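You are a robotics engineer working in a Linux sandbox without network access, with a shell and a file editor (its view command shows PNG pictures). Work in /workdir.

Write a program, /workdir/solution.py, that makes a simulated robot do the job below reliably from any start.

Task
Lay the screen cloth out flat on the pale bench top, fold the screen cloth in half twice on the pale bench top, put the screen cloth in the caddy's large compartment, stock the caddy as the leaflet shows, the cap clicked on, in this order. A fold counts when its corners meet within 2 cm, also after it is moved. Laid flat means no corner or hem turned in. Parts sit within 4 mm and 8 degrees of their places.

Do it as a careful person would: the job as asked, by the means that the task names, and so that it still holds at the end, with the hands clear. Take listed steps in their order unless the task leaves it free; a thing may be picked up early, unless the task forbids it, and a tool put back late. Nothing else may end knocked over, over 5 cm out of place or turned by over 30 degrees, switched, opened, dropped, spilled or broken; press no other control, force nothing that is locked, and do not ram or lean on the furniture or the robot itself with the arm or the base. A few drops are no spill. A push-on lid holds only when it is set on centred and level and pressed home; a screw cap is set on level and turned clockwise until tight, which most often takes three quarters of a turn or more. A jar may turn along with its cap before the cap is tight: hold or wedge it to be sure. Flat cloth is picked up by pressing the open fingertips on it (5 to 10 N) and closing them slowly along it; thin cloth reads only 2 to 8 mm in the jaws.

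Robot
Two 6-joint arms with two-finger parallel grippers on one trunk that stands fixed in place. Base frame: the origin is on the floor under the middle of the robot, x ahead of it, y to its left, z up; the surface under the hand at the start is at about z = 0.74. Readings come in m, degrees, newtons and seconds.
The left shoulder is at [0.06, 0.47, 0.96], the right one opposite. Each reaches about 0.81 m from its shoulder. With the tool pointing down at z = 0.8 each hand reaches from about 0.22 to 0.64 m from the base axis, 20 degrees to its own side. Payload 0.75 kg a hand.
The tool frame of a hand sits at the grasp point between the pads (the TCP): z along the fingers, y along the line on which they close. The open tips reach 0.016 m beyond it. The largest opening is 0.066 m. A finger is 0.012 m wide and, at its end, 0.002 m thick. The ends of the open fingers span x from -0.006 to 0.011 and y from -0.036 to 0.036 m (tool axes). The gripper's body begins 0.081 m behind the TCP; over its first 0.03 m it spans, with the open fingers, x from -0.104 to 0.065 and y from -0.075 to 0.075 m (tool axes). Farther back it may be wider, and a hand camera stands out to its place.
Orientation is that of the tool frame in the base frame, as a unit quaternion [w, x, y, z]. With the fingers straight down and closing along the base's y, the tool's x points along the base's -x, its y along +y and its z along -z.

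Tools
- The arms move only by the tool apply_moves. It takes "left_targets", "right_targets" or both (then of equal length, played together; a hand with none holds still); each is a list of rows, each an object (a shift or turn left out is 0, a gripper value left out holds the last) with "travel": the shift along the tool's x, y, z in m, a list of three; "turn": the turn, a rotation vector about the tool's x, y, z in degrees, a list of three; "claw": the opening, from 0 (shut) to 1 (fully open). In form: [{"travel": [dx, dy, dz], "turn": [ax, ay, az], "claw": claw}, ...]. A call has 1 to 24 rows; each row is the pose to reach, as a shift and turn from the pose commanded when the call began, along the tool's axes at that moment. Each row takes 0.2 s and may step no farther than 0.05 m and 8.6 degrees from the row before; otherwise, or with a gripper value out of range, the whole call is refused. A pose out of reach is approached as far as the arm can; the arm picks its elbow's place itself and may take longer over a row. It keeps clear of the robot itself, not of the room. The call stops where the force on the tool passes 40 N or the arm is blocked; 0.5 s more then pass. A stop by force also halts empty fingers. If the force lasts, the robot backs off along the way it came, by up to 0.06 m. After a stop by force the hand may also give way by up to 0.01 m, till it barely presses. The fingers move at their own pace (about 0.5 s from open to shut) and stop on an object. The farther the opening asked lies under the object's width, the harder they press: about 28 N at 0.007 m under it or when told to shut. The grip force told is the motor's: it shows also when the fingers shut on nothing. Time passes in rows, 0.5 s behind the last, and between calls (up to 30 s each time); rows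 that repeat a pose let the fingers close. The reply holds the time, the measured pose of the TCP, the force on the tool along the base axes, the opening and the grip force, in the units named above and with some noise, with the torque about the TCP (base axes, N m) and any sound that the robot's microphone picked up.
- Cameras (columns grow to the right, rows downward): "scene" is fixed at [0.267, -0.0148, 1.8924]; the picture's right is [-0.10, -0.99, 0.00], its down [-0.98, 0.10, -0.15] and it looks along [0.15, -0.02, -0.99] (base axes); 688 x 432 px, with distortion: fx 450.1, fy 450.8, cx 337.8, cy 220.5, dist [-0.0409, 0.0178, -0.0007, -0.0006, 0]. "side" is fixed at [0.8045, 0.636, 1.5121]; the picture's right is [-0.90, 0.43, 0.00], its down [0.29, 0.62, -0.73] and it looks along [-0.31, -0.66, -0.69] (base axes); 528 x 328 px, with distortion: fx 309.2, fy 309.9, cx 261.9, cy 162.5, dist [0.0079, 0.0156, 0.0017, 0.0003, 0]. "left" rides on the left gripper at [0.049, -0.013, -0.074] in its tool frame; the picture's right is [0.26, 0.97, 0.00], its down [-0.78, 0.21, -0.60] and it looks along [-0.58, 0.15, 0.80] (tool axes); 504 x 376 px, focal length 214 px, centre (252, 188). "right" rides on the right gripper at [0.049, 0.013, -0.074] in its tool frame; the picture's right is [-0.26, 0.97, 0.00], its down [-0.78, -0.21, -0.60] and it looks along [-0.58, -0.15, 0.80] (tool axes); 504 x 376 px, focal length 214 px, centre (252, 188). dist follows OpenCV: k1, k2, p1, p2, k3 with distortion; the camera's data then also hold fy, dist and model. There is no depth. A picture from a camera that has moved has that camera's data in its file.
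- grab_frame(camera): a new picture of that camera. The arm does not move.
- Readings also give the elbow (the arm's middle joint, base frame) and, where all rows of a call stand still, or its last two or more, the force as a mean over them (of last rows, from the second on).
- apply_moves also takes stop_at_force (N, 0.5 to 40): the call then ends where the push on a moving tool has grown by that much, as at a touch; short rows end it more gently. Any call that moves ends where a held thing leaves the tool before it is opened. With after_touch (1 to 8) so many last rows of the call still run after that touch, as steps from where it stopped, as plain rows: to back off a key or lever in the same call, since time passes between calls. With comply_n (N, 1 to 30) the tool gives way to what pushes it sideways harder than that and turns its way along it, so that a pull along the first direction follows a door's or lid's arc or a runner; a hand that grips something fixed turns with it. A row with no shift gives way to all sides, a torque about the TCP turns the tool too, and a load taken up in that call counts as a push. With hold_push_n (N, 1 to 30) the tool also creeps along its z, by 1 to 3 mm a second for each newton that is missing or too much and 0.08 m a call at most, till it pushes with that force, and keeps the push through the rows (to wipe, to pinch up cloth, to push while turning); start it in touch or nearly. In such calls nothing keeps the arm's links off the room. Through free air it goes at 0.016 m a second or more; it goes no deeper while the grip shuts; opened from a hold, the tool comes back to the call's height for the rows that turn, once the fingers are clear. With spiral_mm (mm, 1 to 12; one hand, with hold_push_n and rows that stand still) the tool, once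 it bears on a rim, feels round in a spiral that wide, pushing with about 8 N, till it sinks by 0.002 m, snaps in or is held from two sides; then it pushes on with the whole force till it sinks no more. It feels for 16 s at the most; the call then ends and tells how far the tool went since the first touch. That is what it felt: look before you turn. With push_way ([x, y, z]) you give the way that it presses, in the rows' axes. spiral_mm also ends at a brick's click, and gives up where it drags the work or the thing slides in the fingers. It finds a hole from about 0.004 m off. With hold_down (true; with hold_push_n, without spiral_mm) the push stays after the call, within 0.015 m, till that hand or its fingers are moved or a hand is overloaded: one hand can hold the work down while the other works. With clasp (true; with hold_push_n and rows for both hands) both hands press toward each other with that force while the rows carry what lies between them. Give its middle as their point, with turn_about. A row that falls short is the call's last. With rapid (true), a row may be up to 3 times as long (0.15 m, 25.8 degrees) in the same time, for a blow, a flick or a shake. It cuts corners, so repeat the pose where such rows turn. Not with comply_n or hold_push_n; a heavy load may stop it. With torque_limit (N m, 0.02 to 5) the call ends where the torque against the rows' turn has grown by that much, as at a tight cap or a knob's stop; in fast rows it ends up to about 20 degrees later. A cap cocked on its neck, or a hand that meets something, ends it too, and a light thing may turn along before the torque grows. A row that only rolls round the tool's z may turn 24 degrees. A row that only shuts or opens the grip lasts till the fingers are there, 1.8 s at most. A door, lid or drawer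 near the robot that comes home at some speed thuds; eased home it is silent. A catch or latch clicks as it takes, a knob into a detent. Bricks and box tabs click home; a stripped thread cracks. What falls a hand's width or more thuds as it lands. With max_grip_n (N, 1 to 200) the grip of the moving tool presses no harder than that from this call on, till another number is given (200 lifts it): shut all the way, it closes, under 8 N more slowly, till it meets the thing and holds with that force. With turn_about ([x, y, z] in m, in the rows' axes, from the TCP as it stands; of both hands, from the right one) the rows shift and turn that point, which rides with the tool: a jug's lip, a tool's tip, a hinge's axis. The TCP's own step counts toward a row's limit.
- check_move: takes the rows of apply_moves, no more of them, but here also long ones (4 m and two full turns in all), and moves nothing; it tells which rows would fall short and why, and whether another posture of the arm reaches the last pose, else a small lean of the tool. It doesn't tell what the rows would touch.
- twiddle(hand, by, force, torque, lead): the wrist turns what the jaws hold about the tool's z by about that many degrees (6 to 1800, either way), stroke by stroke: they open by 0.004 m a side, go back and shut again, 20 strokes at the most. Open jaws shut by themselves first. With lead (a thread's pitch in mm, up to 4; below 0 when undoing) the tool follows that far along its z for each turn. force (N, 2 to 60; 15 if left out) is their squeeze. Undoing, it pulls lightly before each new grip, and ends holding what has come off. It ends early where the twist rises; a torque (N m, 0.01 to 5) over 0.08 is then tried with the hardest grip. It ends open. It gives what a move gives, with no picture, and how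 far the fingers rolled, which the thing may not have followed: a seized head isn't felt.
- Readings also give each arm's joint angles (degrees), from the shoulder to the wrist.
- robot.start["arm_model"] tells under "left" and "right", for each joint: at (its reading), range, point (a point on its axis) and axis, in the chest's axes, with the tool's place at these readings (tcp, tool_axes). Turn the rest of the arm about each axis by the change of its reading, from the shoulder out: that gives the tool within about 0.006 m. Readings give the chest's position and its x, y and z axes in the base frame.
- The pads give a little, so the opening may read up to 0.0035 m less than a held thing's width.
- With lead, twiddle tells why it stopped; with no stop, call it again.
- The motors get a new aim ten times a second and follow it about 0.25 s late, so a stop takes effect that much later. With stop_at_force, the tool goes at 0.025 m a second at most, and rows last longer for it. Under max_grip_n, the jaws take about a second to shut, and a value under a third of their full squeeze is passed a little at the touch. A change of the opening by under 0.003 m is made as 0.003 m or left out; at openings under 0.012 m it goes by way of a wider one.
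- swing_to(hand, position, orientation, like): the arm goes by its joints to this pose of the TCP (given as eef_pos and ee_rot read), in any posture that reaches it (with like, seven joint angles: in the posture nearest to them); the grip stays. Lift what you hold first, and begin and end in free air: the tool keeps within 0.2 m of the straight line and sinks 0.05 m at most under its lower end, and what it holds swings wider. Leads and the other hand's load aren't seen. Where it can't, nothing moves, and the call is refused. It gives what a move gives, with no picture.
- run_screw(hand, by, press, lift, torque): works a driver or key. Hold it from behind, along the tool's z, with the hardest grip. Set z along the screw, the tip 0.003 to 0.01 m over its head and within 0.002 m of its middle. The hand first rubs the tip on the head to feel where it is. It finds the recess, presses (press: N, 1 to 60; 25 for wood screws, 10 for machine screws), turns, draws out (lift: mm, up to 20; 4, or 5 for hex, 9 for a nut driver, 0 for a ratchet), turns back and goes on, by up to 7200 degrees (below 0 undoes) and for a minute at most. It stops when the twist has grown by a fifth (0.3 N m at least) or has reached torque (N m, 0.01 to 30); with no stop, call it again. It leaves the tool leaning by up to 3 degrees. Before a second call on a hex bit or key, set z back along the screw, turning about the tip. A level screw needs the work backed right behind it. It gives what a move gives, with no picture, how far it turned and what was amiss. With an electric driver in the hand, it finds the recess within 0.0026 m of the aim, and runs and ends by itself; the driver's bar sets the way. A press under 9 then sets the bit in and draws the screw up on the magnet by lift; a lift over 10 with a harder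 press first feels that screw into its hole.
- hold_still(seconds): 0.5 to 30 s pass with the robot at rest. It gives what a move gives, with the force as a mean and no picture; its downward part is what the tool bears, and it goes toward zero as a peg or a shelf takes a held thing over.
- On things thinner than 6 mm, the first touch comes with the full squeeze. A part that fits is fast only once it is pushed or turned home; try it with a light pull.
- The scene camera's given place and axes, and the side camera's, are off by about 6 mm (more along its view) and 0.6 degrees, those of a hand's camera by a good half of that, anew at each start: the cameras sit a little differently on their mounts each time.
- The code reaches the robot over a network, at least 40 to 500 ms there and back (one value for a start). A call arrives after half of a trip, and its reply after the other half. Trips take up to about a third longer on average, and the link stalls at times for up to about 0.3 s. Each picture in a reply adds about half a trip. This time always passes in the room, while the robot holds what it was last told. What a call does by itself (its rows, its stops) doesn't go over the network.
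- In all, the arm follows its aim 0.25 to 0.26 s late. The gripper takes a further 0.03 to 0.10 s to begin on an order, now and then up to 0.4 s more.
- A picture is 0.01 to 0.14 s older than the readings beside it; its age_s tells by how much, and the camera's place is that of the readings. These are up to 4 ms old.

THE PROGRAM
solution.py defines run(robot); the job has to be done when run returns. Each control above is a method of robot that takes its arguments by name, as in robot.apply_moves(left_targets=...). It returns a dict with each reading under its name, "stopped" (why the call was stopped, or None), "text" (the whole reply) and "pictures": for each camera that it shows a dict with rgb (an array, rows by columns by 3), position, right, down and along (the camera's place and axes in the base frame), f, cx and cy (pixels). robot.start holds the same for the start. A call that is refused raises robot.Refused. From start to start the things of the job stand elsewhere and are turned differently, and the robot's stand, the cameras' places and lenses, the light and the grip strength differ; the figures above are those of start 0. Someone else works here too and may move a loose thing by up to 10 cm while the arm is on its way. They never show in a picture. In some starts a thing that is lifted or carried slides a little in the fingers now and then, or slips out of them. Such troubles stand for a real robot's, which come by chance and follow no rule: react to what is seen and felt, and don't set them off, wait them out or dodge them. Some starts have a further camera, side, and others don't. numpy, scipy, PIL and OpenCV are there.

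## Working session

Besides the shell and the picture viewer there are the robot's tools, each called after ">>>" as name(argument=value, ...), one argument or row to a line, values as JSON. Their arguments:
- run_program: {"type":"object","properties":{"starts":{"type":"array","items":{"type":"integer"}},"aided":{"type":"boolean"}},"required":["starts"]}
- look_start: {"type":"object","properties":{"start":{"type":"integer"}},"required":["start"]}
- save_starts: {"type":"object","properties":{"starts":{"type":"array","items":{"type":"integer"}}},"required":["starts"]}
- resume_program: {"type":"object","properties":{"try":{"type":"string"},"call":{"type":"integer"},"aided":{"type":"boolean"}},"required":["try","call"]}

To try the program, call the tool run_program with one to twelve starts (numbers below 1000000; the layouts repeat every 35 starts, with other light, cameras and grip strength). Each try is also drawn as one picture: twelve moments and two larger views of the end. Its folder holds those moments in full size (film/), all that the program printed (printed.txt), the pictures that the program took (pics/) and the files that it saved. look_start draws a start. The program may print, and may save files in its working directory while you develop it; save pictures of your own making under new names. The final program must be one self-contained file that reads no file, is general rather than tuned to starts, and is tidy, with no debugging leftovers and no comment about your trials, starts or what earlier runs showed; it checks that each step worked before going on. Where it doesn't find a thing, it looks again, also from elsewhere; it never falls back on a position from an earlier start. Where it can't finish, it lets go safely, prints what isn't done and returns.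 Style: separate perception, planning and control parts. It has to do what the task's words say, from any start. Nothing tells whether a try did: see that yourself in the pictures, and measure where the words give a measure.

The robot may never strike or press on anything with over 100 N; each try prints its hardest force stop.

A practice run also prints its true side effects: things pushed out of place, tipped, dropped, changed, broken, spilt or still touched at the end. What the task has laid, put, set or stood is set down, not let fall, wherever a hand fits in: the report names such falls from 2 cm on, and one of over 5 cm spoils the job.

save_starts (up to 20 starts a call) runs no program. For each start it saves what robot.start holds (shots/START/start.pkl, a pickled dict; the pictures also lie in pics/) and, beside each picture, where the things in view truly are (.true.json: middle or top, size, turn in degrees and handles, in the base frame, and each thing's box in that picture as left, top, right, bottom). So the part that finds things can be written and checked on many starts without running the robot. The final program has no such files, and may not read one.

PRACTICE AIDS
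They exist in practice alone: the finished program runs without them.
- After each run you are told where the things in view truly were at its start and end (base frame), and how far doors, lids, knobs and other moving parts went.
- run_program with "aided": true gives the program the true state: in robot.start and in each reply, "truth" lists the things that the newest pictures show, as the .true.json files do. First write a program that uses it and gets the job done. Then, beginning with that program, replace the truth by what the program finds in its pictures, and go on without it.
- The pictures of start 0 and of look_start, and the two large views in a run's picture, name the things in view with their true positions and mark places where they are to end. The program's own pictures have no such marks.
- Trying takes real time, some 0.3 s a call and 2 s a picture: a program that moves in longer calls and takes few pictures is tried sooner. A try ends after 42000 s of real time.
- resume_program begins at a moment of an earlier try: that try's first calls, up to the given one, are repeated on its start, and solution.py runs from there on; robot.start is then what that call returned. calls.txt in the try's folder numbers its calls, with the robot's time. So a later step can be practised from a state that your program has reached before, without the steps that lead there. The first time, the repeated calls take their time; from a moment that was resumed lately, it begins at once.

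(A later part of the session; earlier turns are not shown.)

View /workdir/view/a.png

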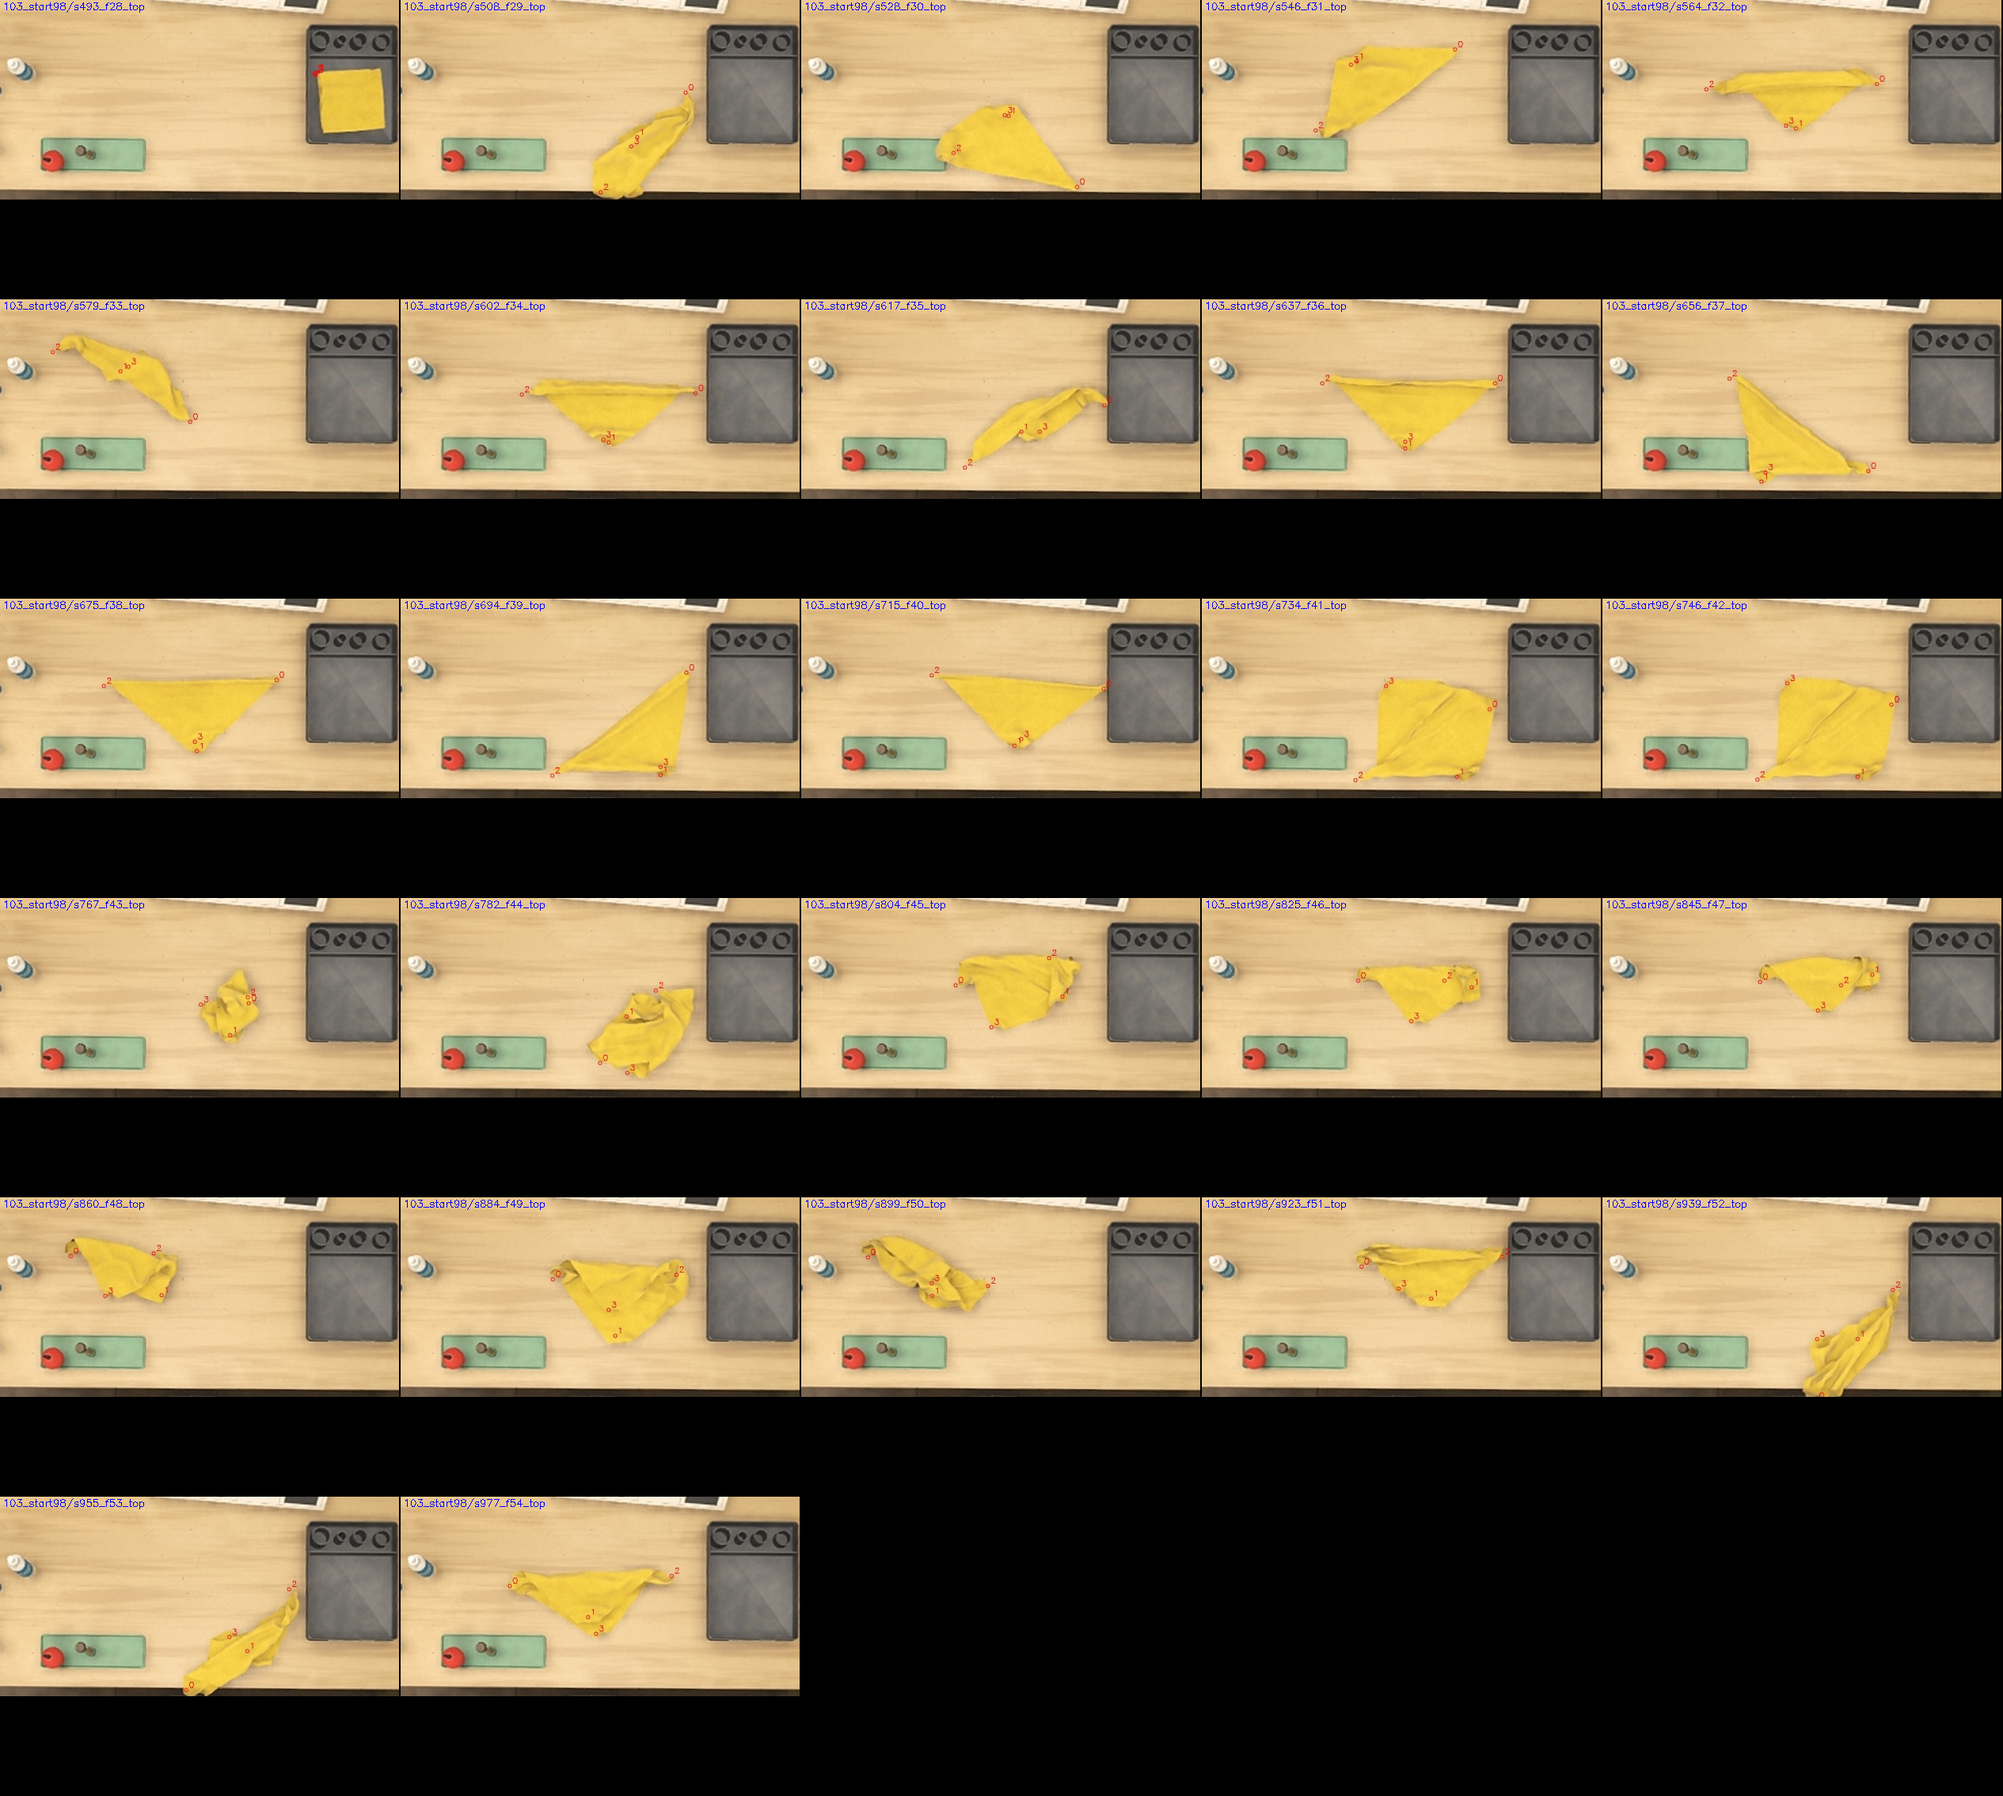

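```bash
cd /workdir/dev; python3 build.py dbg.py t12.py; cat > d_.py <<'E'
from dry import *
rig=make(); b=bench_at(); b.cloth=rect([0.43,-0.12],3,0.294,0.294); b.scene=rig.look('scene')
S.look_at_cloth=lambda r,b:r.stow(*S.SIDES)
S.stroke_corners(rig,b); print(open('log.txt').read()[-1500:])
E
python3 d_.py; python3 -m pyflakes ../solution.py 2>/dev/null | head
```

```text
[4 t7] sharp [0.0, 0.0] [-40.0, -40.0] [0.5  0.75]
[4 t7] RISE 3.0 true [1.0] pointed False in [0.1] lack 0.0 yaw 48 share 1.00
[8 t16] sharp [0.0, 0.0] [-40.0, -40.0] [-1.12 -1.05]
[8 t16] RISE 3.0 true [1.0] pointed False in [-4.0] lack 0.0 yaw 138 share 1.00
[13 t28] sharp [0.0, 0.0] [-40.0, -40.0] [1.04 1.04]
[13 t28] RISE 3.0 true [1.0] pointed False in [4.4] lack 0.0 yaw -117 share 1.00
[19 t44] sharp [0.0, 0.0] [-40.0, -40.0] [2.25 2.27]
[19 t44] RISE 3.0 true [1.0] pointed False in [4.5] lack 0.0 yaw -42 share 1.00
```

>>> run_program(
  starts=[108,109,112,122,124,125,127,130,131,132,138,75],
  aided=true,
)

```text
start 108: the program ran to its end; ended at 2326 s after 907 calls; force stops 0; side effects: none; picture: runs/104_start108/film.png
truly, at the start (base frame, m): screen cloth middle [0.51, 0.218, 0.76], its own corners [[0.61, 0.237, 0.745], [0.56, 0.239, 0.741], [0.438, 0.306, 0.741], [0.532, 0.154, 0.764]], 25% lying open; pale bench top top [0.645, -0.09, 0.74], turned 90.0 degrees; caddy's large compartment top [0.464, -0.385, 0.744], turned -90.0 degrees; screen cleaner middle [0.33, 0.328, 0.803], turned -90.0 degrees; dusting brush middle [0.33, 0.235, 0.8], turned -90.0 degrees; swab tube middle [0.456, 0.14, 0.785], turned -113.0 degrees; air bulb middle [0.297, 0.411, 0.801], turned -24.0 degrees; pump cap middle [0.492, 0.33, 0.755], turned 81.0 degrees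; supplies tray middle [0.33, 0.23, 0.749], turned -90.0 degrees; cleaning caddy middle [0.5, -0.385, 0.758], turned -90.0 degrees
truly, at the end (base frame, m): screen cloth middle [0.393, -0.076, 0.742], its own corners [[0.254, -0.221, 0.741], [0.272, 0.057, 0.752], [0.464, 0.069, 0.745], [0.462, -0.222, 0.743]], 86% lying open; pale bench top top [0.645, -0.09, 0.74], turned 90.0 degrees; caddy's large compartment top [0.464, -0.385, 0.744], turned -90.0 degrees; screen cleaner middle [0.33, 0.328, 0.803], turned -90.0 degrees; dusting brush middle [0.33, 0.235, 0.8], turned -90.0 degrees; swab tube middle [0.464, 0.364, 0.785], turned -158.0 degrees; air bulb middle [0.297, 0.411, 0.801], turned -24.0 degrees; pump cap middle [0.487, 0.466, 0.755], turned 97.0 degrees; supplies tray middle [0.33, 0.23, 0.749], turned -90.0 degrees

start 109: the program ran to its end; ended at 2416 s after 1000 calls; force stops 0; side effects: none; picture: runs/104_start109/film.png
truly, at the start (base frame, m): screen cloth middle [0.479, 0.085, 0.761], its own corners [[0.567, 0.136, 0.755], [0.532, 0.135, 0.743], [0.39, 0.124, 0.741], [0.523, -0.035, 0.743]], 24% lying open; pale bench top top [0.595, -0.14, 0.74], turned 90.0 degrees; caddy's large compartment top [0.414, -0.435, 0.744], turned -90.0 degrees; screen cleaner middle [0.366, 0.272, 0.799], turned 130.0 degrees; dusting brush middle [0.273, 0.193, 0.8], turned -88.0 degrees; swab tube middle [0.413, 0.188, 0.785], turned 77.0 degrees; air bulb middle [0.346, -0.037, 0.801], turned 64.0 degrees; pump cap middle [0.367, 0.13, 0.755], turned 56.0 degrees; supplies tray middle [0.273, 0.188, 0.749], turned -88.0 degrees
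truly, at the end (base frame, m): screen cloth middle [0.404, -0.215, 0.747], its own corners [[0.453, -0.14, 0.747], [0.457, -0.158, 0.748], [0.475, -0.143, 0.741], [0.464, -0.143, 0.75]], 27% lying open; pale bench top top [0.595, -0.14, 0.74], turned 90.0 degrees; caddy's large compartment top [0.414, -0.435, 0.744], turned -90.0 degrees; screen cleaner middle [0.366, 0.272, 0.799], turned 130.0 degrees; dusting brush middle [0.273, 0.193, 0.8], turned -88.0 degrees; swab tube middle [0.416, 0.416, 0.785], turned 108.0 degrees; air bulb middle [0.314, 0.376, 0.801], turned 109.0 degrees; pump cap middle [0.475, 0.316, 0.755], turned 88.0 degrees; supplies tray middle [0.273, 0.188, 0.749], turned -88.0 degrees

start 112: the program ran to its end; ended at 2310 s after 1068 calls; force stops 0; side effects: none; picture: runs/104_start112/film.png
truly, at the start (base frame, m): screen cloth middle [0.461, 0.15, 0.759], its own corners [[0.574, 0.163, 0.753], [0.499, 0.198, 0.741], [0.377, 0.23, 0.741], [0.488, 0.053, 0.748]], 26% lying open; pale bench top top [0.595, -0.09, 0.74], turned 90.0 degrees; caddy's large compartment top [0.414, -0.385, 0.744], turned -90.0 degrees; screen cleaner middle [0.367, 0.367, 0.799], turned -87.0 degrees; dusting brush middle [0.28, 0.235, 0.8], turned -90.0 degrees; swab tube middle [0.355, 0.059, 0.785], turned -14.0 degrees; air bulb middle [0.34, 0.272, 0.801], turned -26.0 degrees; pump cap middle [0.32, -0.019, 0.755], turned 44.0 degrees; supplies tray middle [0.28, 0.23, 0.749], turned -90.0 degrees
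truly, at the end (base frame, m): screen cloth middle [0.246, -0.065, 0.751], its own corners [[0.268, -0.1, 0.741], [0.276, 0.052, 0.756], [0.329, -0.025, 0.741], [0.213, -0.235, 0.741]], 31% lying open; pale bench top top [0.595, -0.09, 0.74], turned 90.0 degrees; caddy's large compartment top [0.414, -0.385, 0.744], turned -90.0 degrees; screen cleaner middle [0.367, 0.367, 0.799], turned -87.0 degrees; dusting brush middle [0.28, 0.235, 0.8], turned -90.0 degrees; swab tube middle [0.437, 0.465, 0.785], turned 46.0 degrees; air bulb middle [0.34, 0.272, 0.801], turned -26.0 degrees; pump cap middle [0.337, 0.465, 0.755], turned 75.0 degrees; supplies tray middle [0.28, 0.23, 0.749], turned -90.0 degrees

start 122: the program ran to its end; ended at 2215 s after 1052 calls; force stops 0; side effects: none; picture: runs/104_start122/film.png
truly, at the start (base frame, m): screen cloth middle [0.498, 0.191, 0.757], its own corners [[0.613, 0.16, 0.756], [0.559, 0.209, 0.741], [0.435, 0.287, 0.746], [0.409, 0.077, 0.749]], 30% lying open; pale bench top top [0.645, -0.09, 0.74], turned 90.0 degrees; caddy's large compartment top [0.464, -0.385, 0.744], turned -90.0 degrees; screen cleaner middle [0.488, 0.049, 0.799], turned 48.0 degrees; dusting brush middle [0.33, 0.235, 0.8], turned -90.0 degrees; swab tube middle [0.362, 0.051, 0.785], turned 152.0 degrees; air bulb middle [0.431, 0.303, 0.801], turned -142.0 degrees; pump cap middle [0.274, 0.293, 0.755], turned -122.0 degrees; supplies tray middle [0.33, 0.23, 0.749], turned -90.0 degrees
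truly, at the end (base frame, m): screen cloth middle [0.461, -0.376, 0.748], its own corners [[0.527, -0.302, 0.748], [0.515, -0.304, 0.756], [0.519, -0.3, 0.754], [0.52, -0.3, 0.753]], 26% lying open; pale bench top top [0.645, -0.09, 0.74], turned 90.0 degrees; caddy's large compartment top [0.464, -0.385, 0.744], turned -90.0 degrees; screen cleaner middle [0.603, -0.308, 0.803], turned -8.0 degrees; dusting brush middle [0.603, -0.357, 0.8], turned -121.0 degrees; swab tube middle [0.604, -0.4, 0.789], turned 168.0 degrees; air bulb middle [0.603, -0.456, 0.805], turned 174.0 degrees; pump cap middle [0.603, -0.308, 0.852], turned 138.0 degrees; supplies tray middle [0.33, 0.23, 0.749], turned -90.0 degrees

start 124: the program ran to its end; ended at 2204 s after 1054 calls; force stops 0; side effects: none; picture: runs/104_start124/film.png
truly, at the start (base frame, m): screen cloth middle [0.438, 0.072, 0.758], its own corners [[0.557, 0.074, 0.752], [0.485, 0.112, 0.742], [0.398, 0.177, 0.741], [0.415, -0.048, 0.768]], 30% lying open; pale bench top top [0.645, -0.19, 0.74], turned 90.0 degrees; caddy's large compartment top [0.464, -0.485, 0.744], turned -90.0 degrees; screen cleaner middle [0.344, 0.313, 0.799], turned -1.0 degrees; dusting brush middle [0.33, 0.135, 0.8], turned -90.0 degrees; swab tube middle [0.478, 0.137, 0.785], turned 43.0 degrees; air bulb middle [0.485, 0.197, 0.801], turned -95.0 degrees; pump cap middle [0.517, 0.028, 0.755], turned 122.0 degrees; supplies tray middle [0.33, 0.13, 0.749], turned -90.0 degrees
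truly, at the end (base frame, m): screen cloth middle [0.464, -0.486, 0.749], its own corners [[0.531, -0.418, 0.755], [0.526, -0.412, 0.754], [0.52, -0.406, 0.752], [0.526, -0.413, 0.745]], 27% lying open; pale bench top top [0.645, -0.19, 0.74], turned 90.0 degrees; caddy's large compartment top [0.464, -0.486, 0.744], turned -90.0 degrees; screen cleaner middle [0.602, -0.41, 0.803], turned -88.0 degrees; dusting brush middle [0.602, -0.457, 0.8], turned -82.0 degrees; swab tube middle [0.602, -0.5, 0.789], turned -65.0 degrees; air bulb middle [0.604, -0.558, 0.805], turned -143.0 degrees; pump cap middle [0.602, -0.41, 0.852], turned 97.0 degrees; supplies tray middle [0.33, 0.13, 0.749], turned -90.0 degrees

start 125: the program ran to its end; ended at 2605 s after 1139 calls; force stops 0; side effects: none; picture: runs/104_start125/film.png
truly, at the start (base frame, m): screen cloth middle [0.515, 0.148, 0.762], its own corners [[0.613, 0.182, 0.747], [0.561, 0.202, 0.741], [0.436, 0.192, 0.741], [0.546, 0.012, 0.748]], 24% lying open; pale bench top top [0.645, -0.14, 0.74], turned 90.0 degrees; caddy's large compartment top [0.464, -0.435, 0.744], turned -90.0 degrees; screen cleaner middle [0.472, -0.044, 0.799], turned 45.0 degrees; dusting brush middle [0.312, 0.182, 0.8], turned -87.0 degrees; swab tube middle [0.42, 0.362, 0.785], turned -159.0 degrees; air bulb middle [0.309, 0.033, 0.801], turned 146.0 degrees; pump cap middle [0.322, 0.261, 0.759], turned -81.0 degrees; supplies tray middle [0.312, 0.177, 0.749], turned -87.0 degrees
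truly, at the end (base frame, m): screen cloth middle [0.418, -0.113, 0.742], its own corners [[0.287, -0.267, 0.751], [0.568, -0.244, 0.747], [0.556, 0.042, 0.746], [0.276, 0.011, 0.741]], 99% lying open; pale bench top top [0.645, -0.14, 0.74], turned 90.0 degrees; caddy's large compartment top [0.464, -0.435, 0.744], turned -90.0 degrees; screen cleaner middle [0.533, 0.413, 0.799], turned 91.0 degrees; dusting brush middle [0.312, 0.183, 0.8], turned -87.0 degrees; swab tube middle [0.42, 0.362, 0.785], turned -159.0 degrees; air bulb middle [0.331, 0.394, 0.801], turned -154.0 degrees; pump cap middle [0.322, 0.261, 0.759], turned -81.0 degrees; cleaning caddy middle [0.5, -0.435, 0.758], turned -90.0 degrees; caddy leaflet middle [0.843, -0.156, 0.873], turned -99.0 degrees; supplies tray middle [0.312, 0.178, 0.749], turned -87.0 degrees

start 127: the program ran to its end; ended at 1696 s after 833 calls; force stops 0; side effects: none; picture: runs/104_start127/film.png
truly, at the start (base frame, m): screen cloth middle [0.508, 0.104, 0.765], its own corners [[0.615, 0.108, 0.749], [0.547, 0.141, 0.741], [0.426, 0.148, 0.745], [0.516, -0.021, 0.778]], 24% lying open; pale bench top top [0.595, -0.19, 0.74], turned 90.0 degrees; caddy's large compartment top [0.414, -0.485, 0.744], turned -90.0 degrees; screen cleaner middle [0.45, 0.039, 0.799], turned -1.0 degrees; dusting brush middle [0.272, 0.123, 0.8], turned -93.0 degrees; swab tube middle [0.412, 0.28, 0.785], turned 40.0 degrees; air bulb middle [0.341, -0.064, 0.801], turned 13.0 degrees; pump cap middle [0.357, 0.244, 0.755], turned 87.0 degrees; supplies tray middle [0.272, 0.118, 0.749], turned -93.0 degrees
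truly, at the end (base frame, m): screen cloth middle [0.415, -0.478, 0.748], its own corners [[0.479, -0.409, 0.756], [0.48, -0.404, 0.745], [0.477, -0.403, 0.747], [0.479, -0.407, 0.748]], 26% lying open; pale bench top top [0.595, -0.19, 0.74], turned 90.0 degrees; caddy's large compartment top [0.414, -0.485, 0.744], turned -90.0 degrees; screen cleaner middle [0.553, -0.409, 0.803], turned -79.0 degrees; dusting brush middle [0.553, -0.458, 0.8], turned -134.0 degrees; swab tube middle [0.553, -0.5, 0.789], turned -123.0 degrees; air bulb middle [0.553, -0.557, 0.805], turned -1.0 degrees; pump cap middle [0.553, -0.409, 0.852], turned -16.0 degrees; supplies tray middle [0.272, 0.118, 0.749], turned -93.0 degrees

start 130: the program ran to its end; ended at 1686 s after 883 calls; force stops 0; side effects: none; picture: runs/104_start130/film.png
truly, at the start (base frame, m): screen cloth middle [0.532, 0.21, 0.762], its own corners [[0.637, 0.179, 0.75], [0.595, 0.22, 0.741], [0.477, 0.302, 0.741], [0.563, 0.14, 0.741]], 25% lying open; pale bench top top [0.645, -0.09, 0.74], turned 90.0 degrees; caddy's large compartment top [0.464, -0.385, 0.744], turned -90.0 degrees; screen cleaner middle [0.472, 0.315, 0.8], turned 57.0 degrees; dusting brush middle [0.329, 0.242, 0.8], turned -92.0 degrees; swab tube middle [0.492, 0.125, 0.785], turned -173.0 degrees; air bulb middle [0.394, 0.019, 0.801], turned 157.0 degrees; pump cap middle [0.422, 0.381, 0.755], turned 161.0 degrees; supplies tray middle [0.329, 0.237, 0.749], turned -92.0 degrees; cleaning caddy middle [0.5, -0.385, 0.758], turned -90.0 degrees
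truly, at the end (base frame, m): screen cloth middle [0.466, -0.383, 0.748], its own corners [[0.532, -0.309, 0.755], [0.531, -0.31, 0.745], [0.525, -0.307, 0.746], [0.529, -0.305, 0.749]], 26% lying open; pale bench top top [0.645, -0.09, 0.74], turned 90.0 degrees; caddy's large compartment top [0.464, -0.385, 0.744], turned -90.0 degrees; screen cleaner middle [0.604, -0.309, 0.803], turned -21.0 degrees; dusting brush middle [0.603, -0.357, 0.8], turned -136.0 degrees; swab tube middle [0.603, -0.4, 0.789], turned 112.0 degrees; air bulb middle [0.603, -0.456, 0.805], turned 178.0 degrees; pump cap middle [0.604, -0.309, 0.852], turned 32.0 degrees; supplies tray middle [0.329, 0.238, 0.749], turned -92.0 degrees

start 131: the program ran to its end; ended at 2494 s after 1106 calls; force stops 0; side effects: none; picture: runs/104_start131/film.png
truly, at the start (base frame, m): screen cloth middle [0.519, 0.275, 0.761], its own corners [[0.626, 0.253, 0.75], [0.586, 0.287, 0.741], [0.459, 0.374, 0.742], [0.515, 0.193, 0.741]], 23% lying open; pale bench top top [0.645, -0.04, 0.74], turned 90.0 degrees; caddy's large compartment top [0.464, -0.335, 0.744], turned -90.0 degrees; screen cleaner middle [0.27, 0.394, 0.799], turned -34.0 degrees; dusting brush middle [0.33, 0.285, 0.8], turned -90.0 degrees; swab tube middle [0.273, 0.091, 0.785], turned 179.0 degrees; air bulb middle [0.436, 0.095, 0.801], turned -47.0 degrees; pump cap middle [0.271, 0.293, 0.755], turned -131.0 degrees; supplies tray middle [0.33, 0.28, 0.749], turned -90.0 degrees; cleaning caddy middle [0.5, -0.335, 0.758], turned -90.0 degrees
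truly, at the end (base frame, m): screen cloth middle [0.393, 0.0, 0.751], its own corners [[0.499, 0.025, 0.743], [0.5, 0.019, 0.743], [0.411, 0.081, 0.742], [0.356, 0.109, 0.75]], 31% lying open; pale bench top top [0.645, -0.04, 0.74], turned 90.0 degrees; caddy's large compartment top [0.464, -0.335, 0.744], turned -90.0 degrees; screen cleaner middle [0.27, 0.394, 0.799], turned -34.0 degrees; dusting brush middle [0.33, 0.285, 0.8], turned -90.0 degrees; swab tube middle [0.347, 0.48, 0.785], turned -122.0 degrees; air bulb middle [0.447, 0.519, 0.801], turned -1.0 degrees; pump cap middle [0.271, 0.293, 0.755], turned -131.0 degrees; supplies tray middle [0.33, 0.28, 0.749], turned -90.0 degrees

start 132: the program ran to its end; ended at 2706 s after 1143 calls; force stops 0; side effects: none; picture: runs/104_start132/film.png
truly, at the start (base frame, m): screen cloth middle [0.459, 0.219, 0.758], its own corners [[0.565, 0.179, 0.744], [0.526, 0.215, 0.741], [0.438, 0.328, 0.741], [0.43, 0.159, 0.752]], 28% lying open; pale bench top top [0.645, -0.14, 0.74], turned 90.0 degrees; caddy's large compartment top [0.464, -0.435, 0.744], turned -90.0 degrees; screen cleaner middle [0.461, 0.073, 0.799], turned 40.0 degrees; dusting brush middle [0.306, 0.167, 0.8], turned -89.0 degrees; swab tube middle [0.478, 0.357, 0.753], turned -48.0 degrees; air bulb middle [0.3, 0.013, 0.801], turned 105.0 degrees; pump cap middle [0.393, 0.311, 0.755], turned 146.0 degrees; supplies tray middle [0.306, 0.162, 0.749], turned -89.0 degrees
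truly, at the end (base frame, m): screen cloth middle [0.465, -0.426, 0.748], its own corners [[0.53, -0.356, 0.758], [0.532, -0.355, 0.745], [0.53, -0.352, 0.75], [0.531, -0.351, 0.755]], 27% lying open; pale bench top top [0.645, -0.14, 0.74], turned 90.0 degrees; caddy's large compartment top [0.464, -0.435, 0.744], turned -90.0 degrees; screen cleaner middle [0.602, -0.359, 0.803], turned -6.0 degrees; dusting brush middle [0.306, 0.167, 0.8], turned -89.0 degrees; swab tube middle [0.491, 0.413, 0.785], turned 19.0 degrees; air bulb middle [0.305, 0.357, 0.801], turned 150.0 degrees; pump cap middle [0.387, 0.375, 0.755], turned 179.0 degrees; supplies tray middle [0.306, 0.162, 0.749], turned -89.0 degrees

start 138: the program ran to its end; ended at 2717 s after 1268 calls; force stops 0; side effects: none; picture: runs/104_start138/film.png
truly, at the start (base frame, m): screen cloth middle [0.527, 0.171, 0.758], its own corners [[0.63, 0.162, 0.749], [0.577, 0.188, 0.741], [0.465, 0.249, 0.741], [0.487, 0.057, 0.774]], 26% lying open; pale bench top top [0.645, -0.14, 0.74], turned 90.0 degrees; caddy's large compartment top [0.464, -0.435, 0.744], turned -90.0 degrees; screen cleaner middle [0.504, 0.048, 0.799], turned 118.0 degrees; dusting brush middle [0.33, 0.185, 0.8], turned -90.0 degrees; swab tube middle [0.275, 0.213, 0.785], turned -16.0 degrees; air bulb middle [0.38, 0.041, 0.801], turned -18.0 degrees; pump cap middle [0.416, 0.344, 0.755], turned -174.0 degrees; supplies tray middle [0.33, 0.18, 0.749], turned -90.0 degrees
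truly, at the end (base frame, m): screen cloth middle [0.466, -0.428, 0.748], its own corners [[0.536, -0.361, 0.745], [0.533, -0.358, 0.745], [0.532, -0.355, 0.753], [0.526, -0.36, 0.756]], 27% lying open; pale bench top top [0.645, -0.14, 0.74], turned 90.0 degrees; caddy's large compartment top [0.464, -0.435, 0.744], turned -90.0 degrees; screen cleaner middle [0.603, -0.359, 0.803], turned 59.0 degrees; dusting brush middle [0.33, 0.185, 0.8], turned -90.0 degrees; swab tube middle [0.275, 0.213, 0.785], turned -16.0 degrees; air bulb middle [0.346, 0.416, 0.801], turned 29.0 degrees; pump cap middle [0.386, -0.046, 0.755], turned 80.0 degrees; supplies tray middle [0.33, 0.18, 0.749], turned -90.0 degrees

start 75: the program ran to its end; ended at 2301 s after 1037 calls; force stops 0; side effects: none; picture: runs/104_start75/film.png
truly, at the start (base frame, m): screen cloth middle [0.548, 0.201, 0.765], its own corners [[0.627, 0.236, 0.766], [0.569, 0.25, 0.741], [0.439, 0.206, 0.77], [0.61, 0.148, 0.741]], 19% lying open; pale bench top top [0.645, -0.09, 0.74], turned 90.0 degrees; caddy's large compartment top [0.464, -0.385, 0.744], turned -90.0 degrees; screen cleaner middle [0.428, 0.349, 0.799], turned -130.0 degrees; dusting brush middle [0.33, 0.235, 0.8], turned -90.0 degrees; swab tube middle [0.339, 0.404, 0.785], turned 146.0 degrees; air bulb middle [0.422, 0.092, 0.801], turned -162.0 degrees; pump cap middle [0.442, 0.227, 0.755], turned 68.0 degrees; supplies tray middle [0.33, 0.23, 0.749], turned -90.0 degrees
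truly, at the end (base frame, m): screen cloth middle [0.496, 0.157, 0.75], its own corners [[0.474, 0.02, 0.741], [0.49, 0.073, 0.759], [0.594, 0.257, 0.741], [0.476, 0.13, 0.762]], 31% lying open; pale bench top top [0.645, -0.09, 0.74], turned 90.0 degrees; caddy's large compartment top [0.464, -0.385, 0.744], turned -90.0 degrees; screen cleaner middle [0.428, 0.349, 0.799], turned -130.0 degrees; dusting brush middle [0.33, 0.235, 0.8], turned -90.0 degrees; swab tube middle [0.339, 0.404, 0.785], turned 146.0 degrees; air bulb middle [0.525, 0.407, 0.801], turned -131.0 degrees; pump cap middle [0.45, 0.467, 0.755], turned 99.0 degrees; supplies tray middle [0.33, 0.23, 0.749], turned -90.0 degrees
```

```bash
cd /workdir/dev; python3 - <<'E'
s=open('sum6.py').read()
s=s.replace("""        elif k:=re.match(r'RISE (\\S+) true (\\[.*\\]|None)',r): out.append('%sr%s(%s)'%(act,k[1].split('.')[0],'%.0f'%max(eval(k[2])) if eval(k[2]) else ''))""",
"""        elif k:=re.match(r'RISE (\\S+) true (\\[.*?\\]|None)',r):
            if float(r.split()[-1])<0.5: out.append('%sr%s(%s)'%(act,k[1].split('.')[0],'%.0f'%max(eval(k[2])) if eval(k[2]) else ''))""")
open('sum6.py','w').write(s)
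E
python3 sum6.py 104 v
```

```text
75 | #0:18 1:44 St37 Sa46 1:28 Sa32 X35 Sa41 Sa42 St70 #10:Da70 p86 p95/20 p96/27 k96/24 k96/26 k96/24 k97/8 k97/9 97/8 FLAT@913 #20:49 F1+15 XF2(rs have not caught the cloth) 44 Sa96/7 k97/6 Dt77 p94/8 p95/8 p96/6 p99/8F k97/9 #30:Flip80 Da72 p94/6 p96/5 p96/6 p99/6F k98/12 Dt79 p94/11 p96/11 #40:p95/8 p96/11 p96/10 p98/11 Flip78 Da74 p93/9 p96/9 p96/9 k96/9 #50:k96/9 96/9 FLAT@2125 50 F1-35 50 Da24 1:29 X29 X29
108 | #0:28 1:47 Sa45 St80 Dt74 p88 p97/6F 97/6F FLAT@516 50 F1+4 26 F2+22 #10:26 26 E-19>19 26 26 r4(7) 26 E+19>21>21 26 C+14 AGAIN@743 26 X26 1:35 Sa22 #20:St44 St48 Sa45 St85 Da77 p79 p90 p92/13 p96/14 p96/13 #30:p98/12 k98/12 k98/16 k98/17 k97/15 Flip79 Dt76 p88 p98/10 p98/15 #40:k97/14 k97/14 k97/15 k97/13 Flip79 Da79 p88 p95/10 p98/12 p98/10 #50:k97/13 k96/13 k97/15 Flip85
109 | #0:26 1:30 Sa63 Dt71 p89 p96/5F p97/3F p99/3F k99/2F 99/3F FLAT@587 #10:50 F1+4 26 F2-38 26 X26 1:32 Sa21 St30 1:46 X46 X47 #20:X47 X48 St38 X38 Sa85 Dt68 p94/5 p94/6 p96/6 p98/7F #30:98/6F FLAT@1386 50 F1+4 27 F2-40 27 1:42 St58 Sa71 Dt46 Sa91/14 Dt75 #40:p93/11 p93/13 p95/12 p96/12 p95/13 p97/16 Flip78 Da73 p85 p92/9 #50:p97/8F 97/8F FLAT@2214 47 F1+8 25 F2+25 26 26 E-23>23 26 26 26 E-23>24>24 26 #60:26 26 E-24>24>24 26
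112 | #0:24 1:35 Sa57 X59 Dt77 p88 p98/7F 98/7F FLAT@436 50 F1-14 50 #10:Dt27 X31 X31 St63 X63 Sa91/5 Dt75 p84 p95/5 p98/5F #20:p98/5F 98/4F FLAT@879 49 F1+5 25 F2+12 25 r6(8) 25 E+10>10 25 C+8 AGAIN@1038 25 X25 1:50 #30:X50 X50 X50 1:53 1:35 St32 X32 X32 X32 X32 #40:X32 X32 X30 St31 X31 X31 X31 X31 X31 X30 #50:X30 X30 X29 X30 X29 X30 X31 X30 X28 X29 #60:X29 X29 X29 X29 X28 X28 X29 X29
122 | #0:31 X34 Sa83 Dt70 p84 p85 p85 p87 p90 p89 #10:Da74 p83 p85 p85 p90/13 p87 p91/16 sl90 Dt82 p95/10 #20:p97/11 p98/11 k97/12 k97/12 k97/12 Flip79 Da74 p84 p94/16 p98/16 #30:p99/15 k99/14 k100/15 k99/17 Flip78 Dt75 p84 p96/12 p98/14 k99/6F #40:k99/8F 99/8F FLAT@1620 50 F1+11 26 F2+12 26 r8(11) 26 E+10>10 26 C+15 ALL STOCKED@2209 26
124 | #0:27 St88 Da73 p91/4 p94/18 p95/15 p95/15 p101/5F 101/5F FLAT@448 51 F1+6 #10:27 F2+21 27 27 E-21>21 27 26 26 E-21>19>19 26 XE(rs have not caught the cloth) 26 1:26 1:41 #20:X42 St66 Sa89 p90 p89 p90/14 p91/12 p90 p91/18 Dt78 #30:p94/10 p96/10 p97/9 p100/10 k100/10 k100/10 k99/11 Flip78 Da74 p76 #40:p94/3 p98/7F k98/6F k98/8F k98/8F k98/8 98/9 FLAT@1604 50 F1+10 26 F2+26 26 #50:26 E-23>23 26 26 r16(15) k26 r11(11) 26 E+23>22>22 26 C+17 ALL STOCKED@2198 26
125 | #0:24 1:30 Sa42 St91/8 Da76 p95/7 p97/7F p99/8F k99/7F Dt78 #10:p95/7 p96/4F p99/4F k98/7F 98/7F FLAT@790 49 F1+10 25 F2+13 26 r11(12) 26 E+12>12 26 C+12 AGAIN@957 #20:26 X26 1:47 X46 St58 Sa84 Dt73 p93/11 p94/10 p96/10 #30:p96/7F p97/7F k97/12 Flip79 Da74 p89 p91/6 p92/6 p93/6 p93/7 #40:p94/7 Dt76 p91/9 p93/8 p95/8 p98/6F 98/7F FLAT@1932 46 F1+6 26 F2-53 26 #50:X26 1:38 Sa44 St42 Sa41 St80 Da73 p92/12 p92/16 p94/14 #60:p98/11 k98/11 k98/11 k98/11
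127 | #0:XX20 1:34 1:32 Sa45 St86 Da76 p87 p85 p97/13 p98/9 #10:p100/6F 101/6F FLAT@576 50 F1+5 27 F2-39 27 1:33 1:25 X25 X26 X26 #20:1:35 Sa78 Dt74 p87 p90 p96/9 p97/8F k96/8F 96/8F FLAT@1138 49 F1+8 #30:26 F2+10 26 r12(12) 26 E+12>12 25 C+12 ALL STOCKED@1690 25
130 | #0:21 1:34 Sa44 St84 Da76 p95/6 p100/5F k99/5F k97/5F k96/6F #10:Dt79 p88 p96/7F p97/6F p100/5F k100/15 k99/19 k99/21 Flip80 Da74 #20:p88 p94/17 p95/20 p96/19 p99/19 k98/5F 98/5F FLAT@1114 50 F1+13 26 F2+21 26 r9(7) #30:26 E+20>20 25 C+12 ALL STOCKED@1680 25
131 | #0:21 1:46 Sa44 St71 X78 Dt71 p87 p92/6 p97/7F k96/6F #10:96/6F FLAT@564 49 F1+8 XF2(rs have not caught the cloth) 45 Da40 St44 Sa31 St47 Sa45 X46 St76 #20:Da71 p84 p92/9 p97/9 p99/8F 99/7F FLAT@1156 50 F1+11 32 F2-168 32 1:29 #30:St66 Sa89 Dt74 p88 p96/8 p97/6 p97/6F p97/5F p99/6F k98/6 #40:k98/4 Dt77 p87 p94/8 p99/8F 99/8F FLAT@1855 50 F1+11 XF2(rs have not caught the cloth) 44 Sa94/12 p95/12 #50:k95/12 k95/11 Flip80 Dt74 p84 p94/22 p97/17 p99/15 k99/6F 99/6F FLAT@2404 #60:50 F1+4 30 F2-170 30
132 | #0:28 1:36 St81 Da64 p80 p83 p81 p83 X83 Da60 #10:p58 p60 Dt71 p90 p92/9 p93/6 p98/5 p98/5F k97/5 k97/4 #20:Da78 p93/5 p98/6 p98/5F p99/7F 99/7F FLAT@1192 50 F1+12 29 F2-118 29 1:43 #30:Sa46 St44 Sa47 St81 Da66 p86 p87 p92/6 p91/8 p93/7 #40:p92/4 Dt71 p91/10 p91/9 p93/9 p94/13 p93/12 p96/7F 96/7F FLAT@2030 52 F1-35 #50:52 Dt50 Da61 p63 p82 p98/4F p99/4F 99/4F FLAT@2339 50 F1+10 25 F2+16 #60:25 r15(15) k26 r10(11) 26 E+15>11 26 C+13
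138 | #0:26 1:28 Sa29 Sa38 St89 Dt68 p88 p90/9 p92/9 p94/6 #10:p96/8 p97/6F k98/7F k97/7F 97/7F FLAT@673 50 F1+10 26 F2+18 26 r15(17) k26 r7(11) 26 E+18>16 #20:26 C+14 AGAIN@861 26 1:34 Sa62 St86 Da77 p96/6 p97/6F p97/8F p99/7F #30:sl99/8F k98/6F 98/6F FLAT@1236 50 F1-14 50 Dt48 Da38 X37 Sa55 X58 #40:X59 1:46 X45 X45 X45 X46 Sa49 St76 Da69 p82 #50:p94/8 p97/6 p98/7 k96/6 Dt75 p92/5 p94/5 p96/5 p97/5 p98/3 #60:Flip79 Da76 p92/7 p94/10 p95/7 p98/6F p100/5F 100/6F FLAT@2441 50 F1+5 25 F2+18 #70:26 r11(12) 26 E+13>13 25 C+15
```

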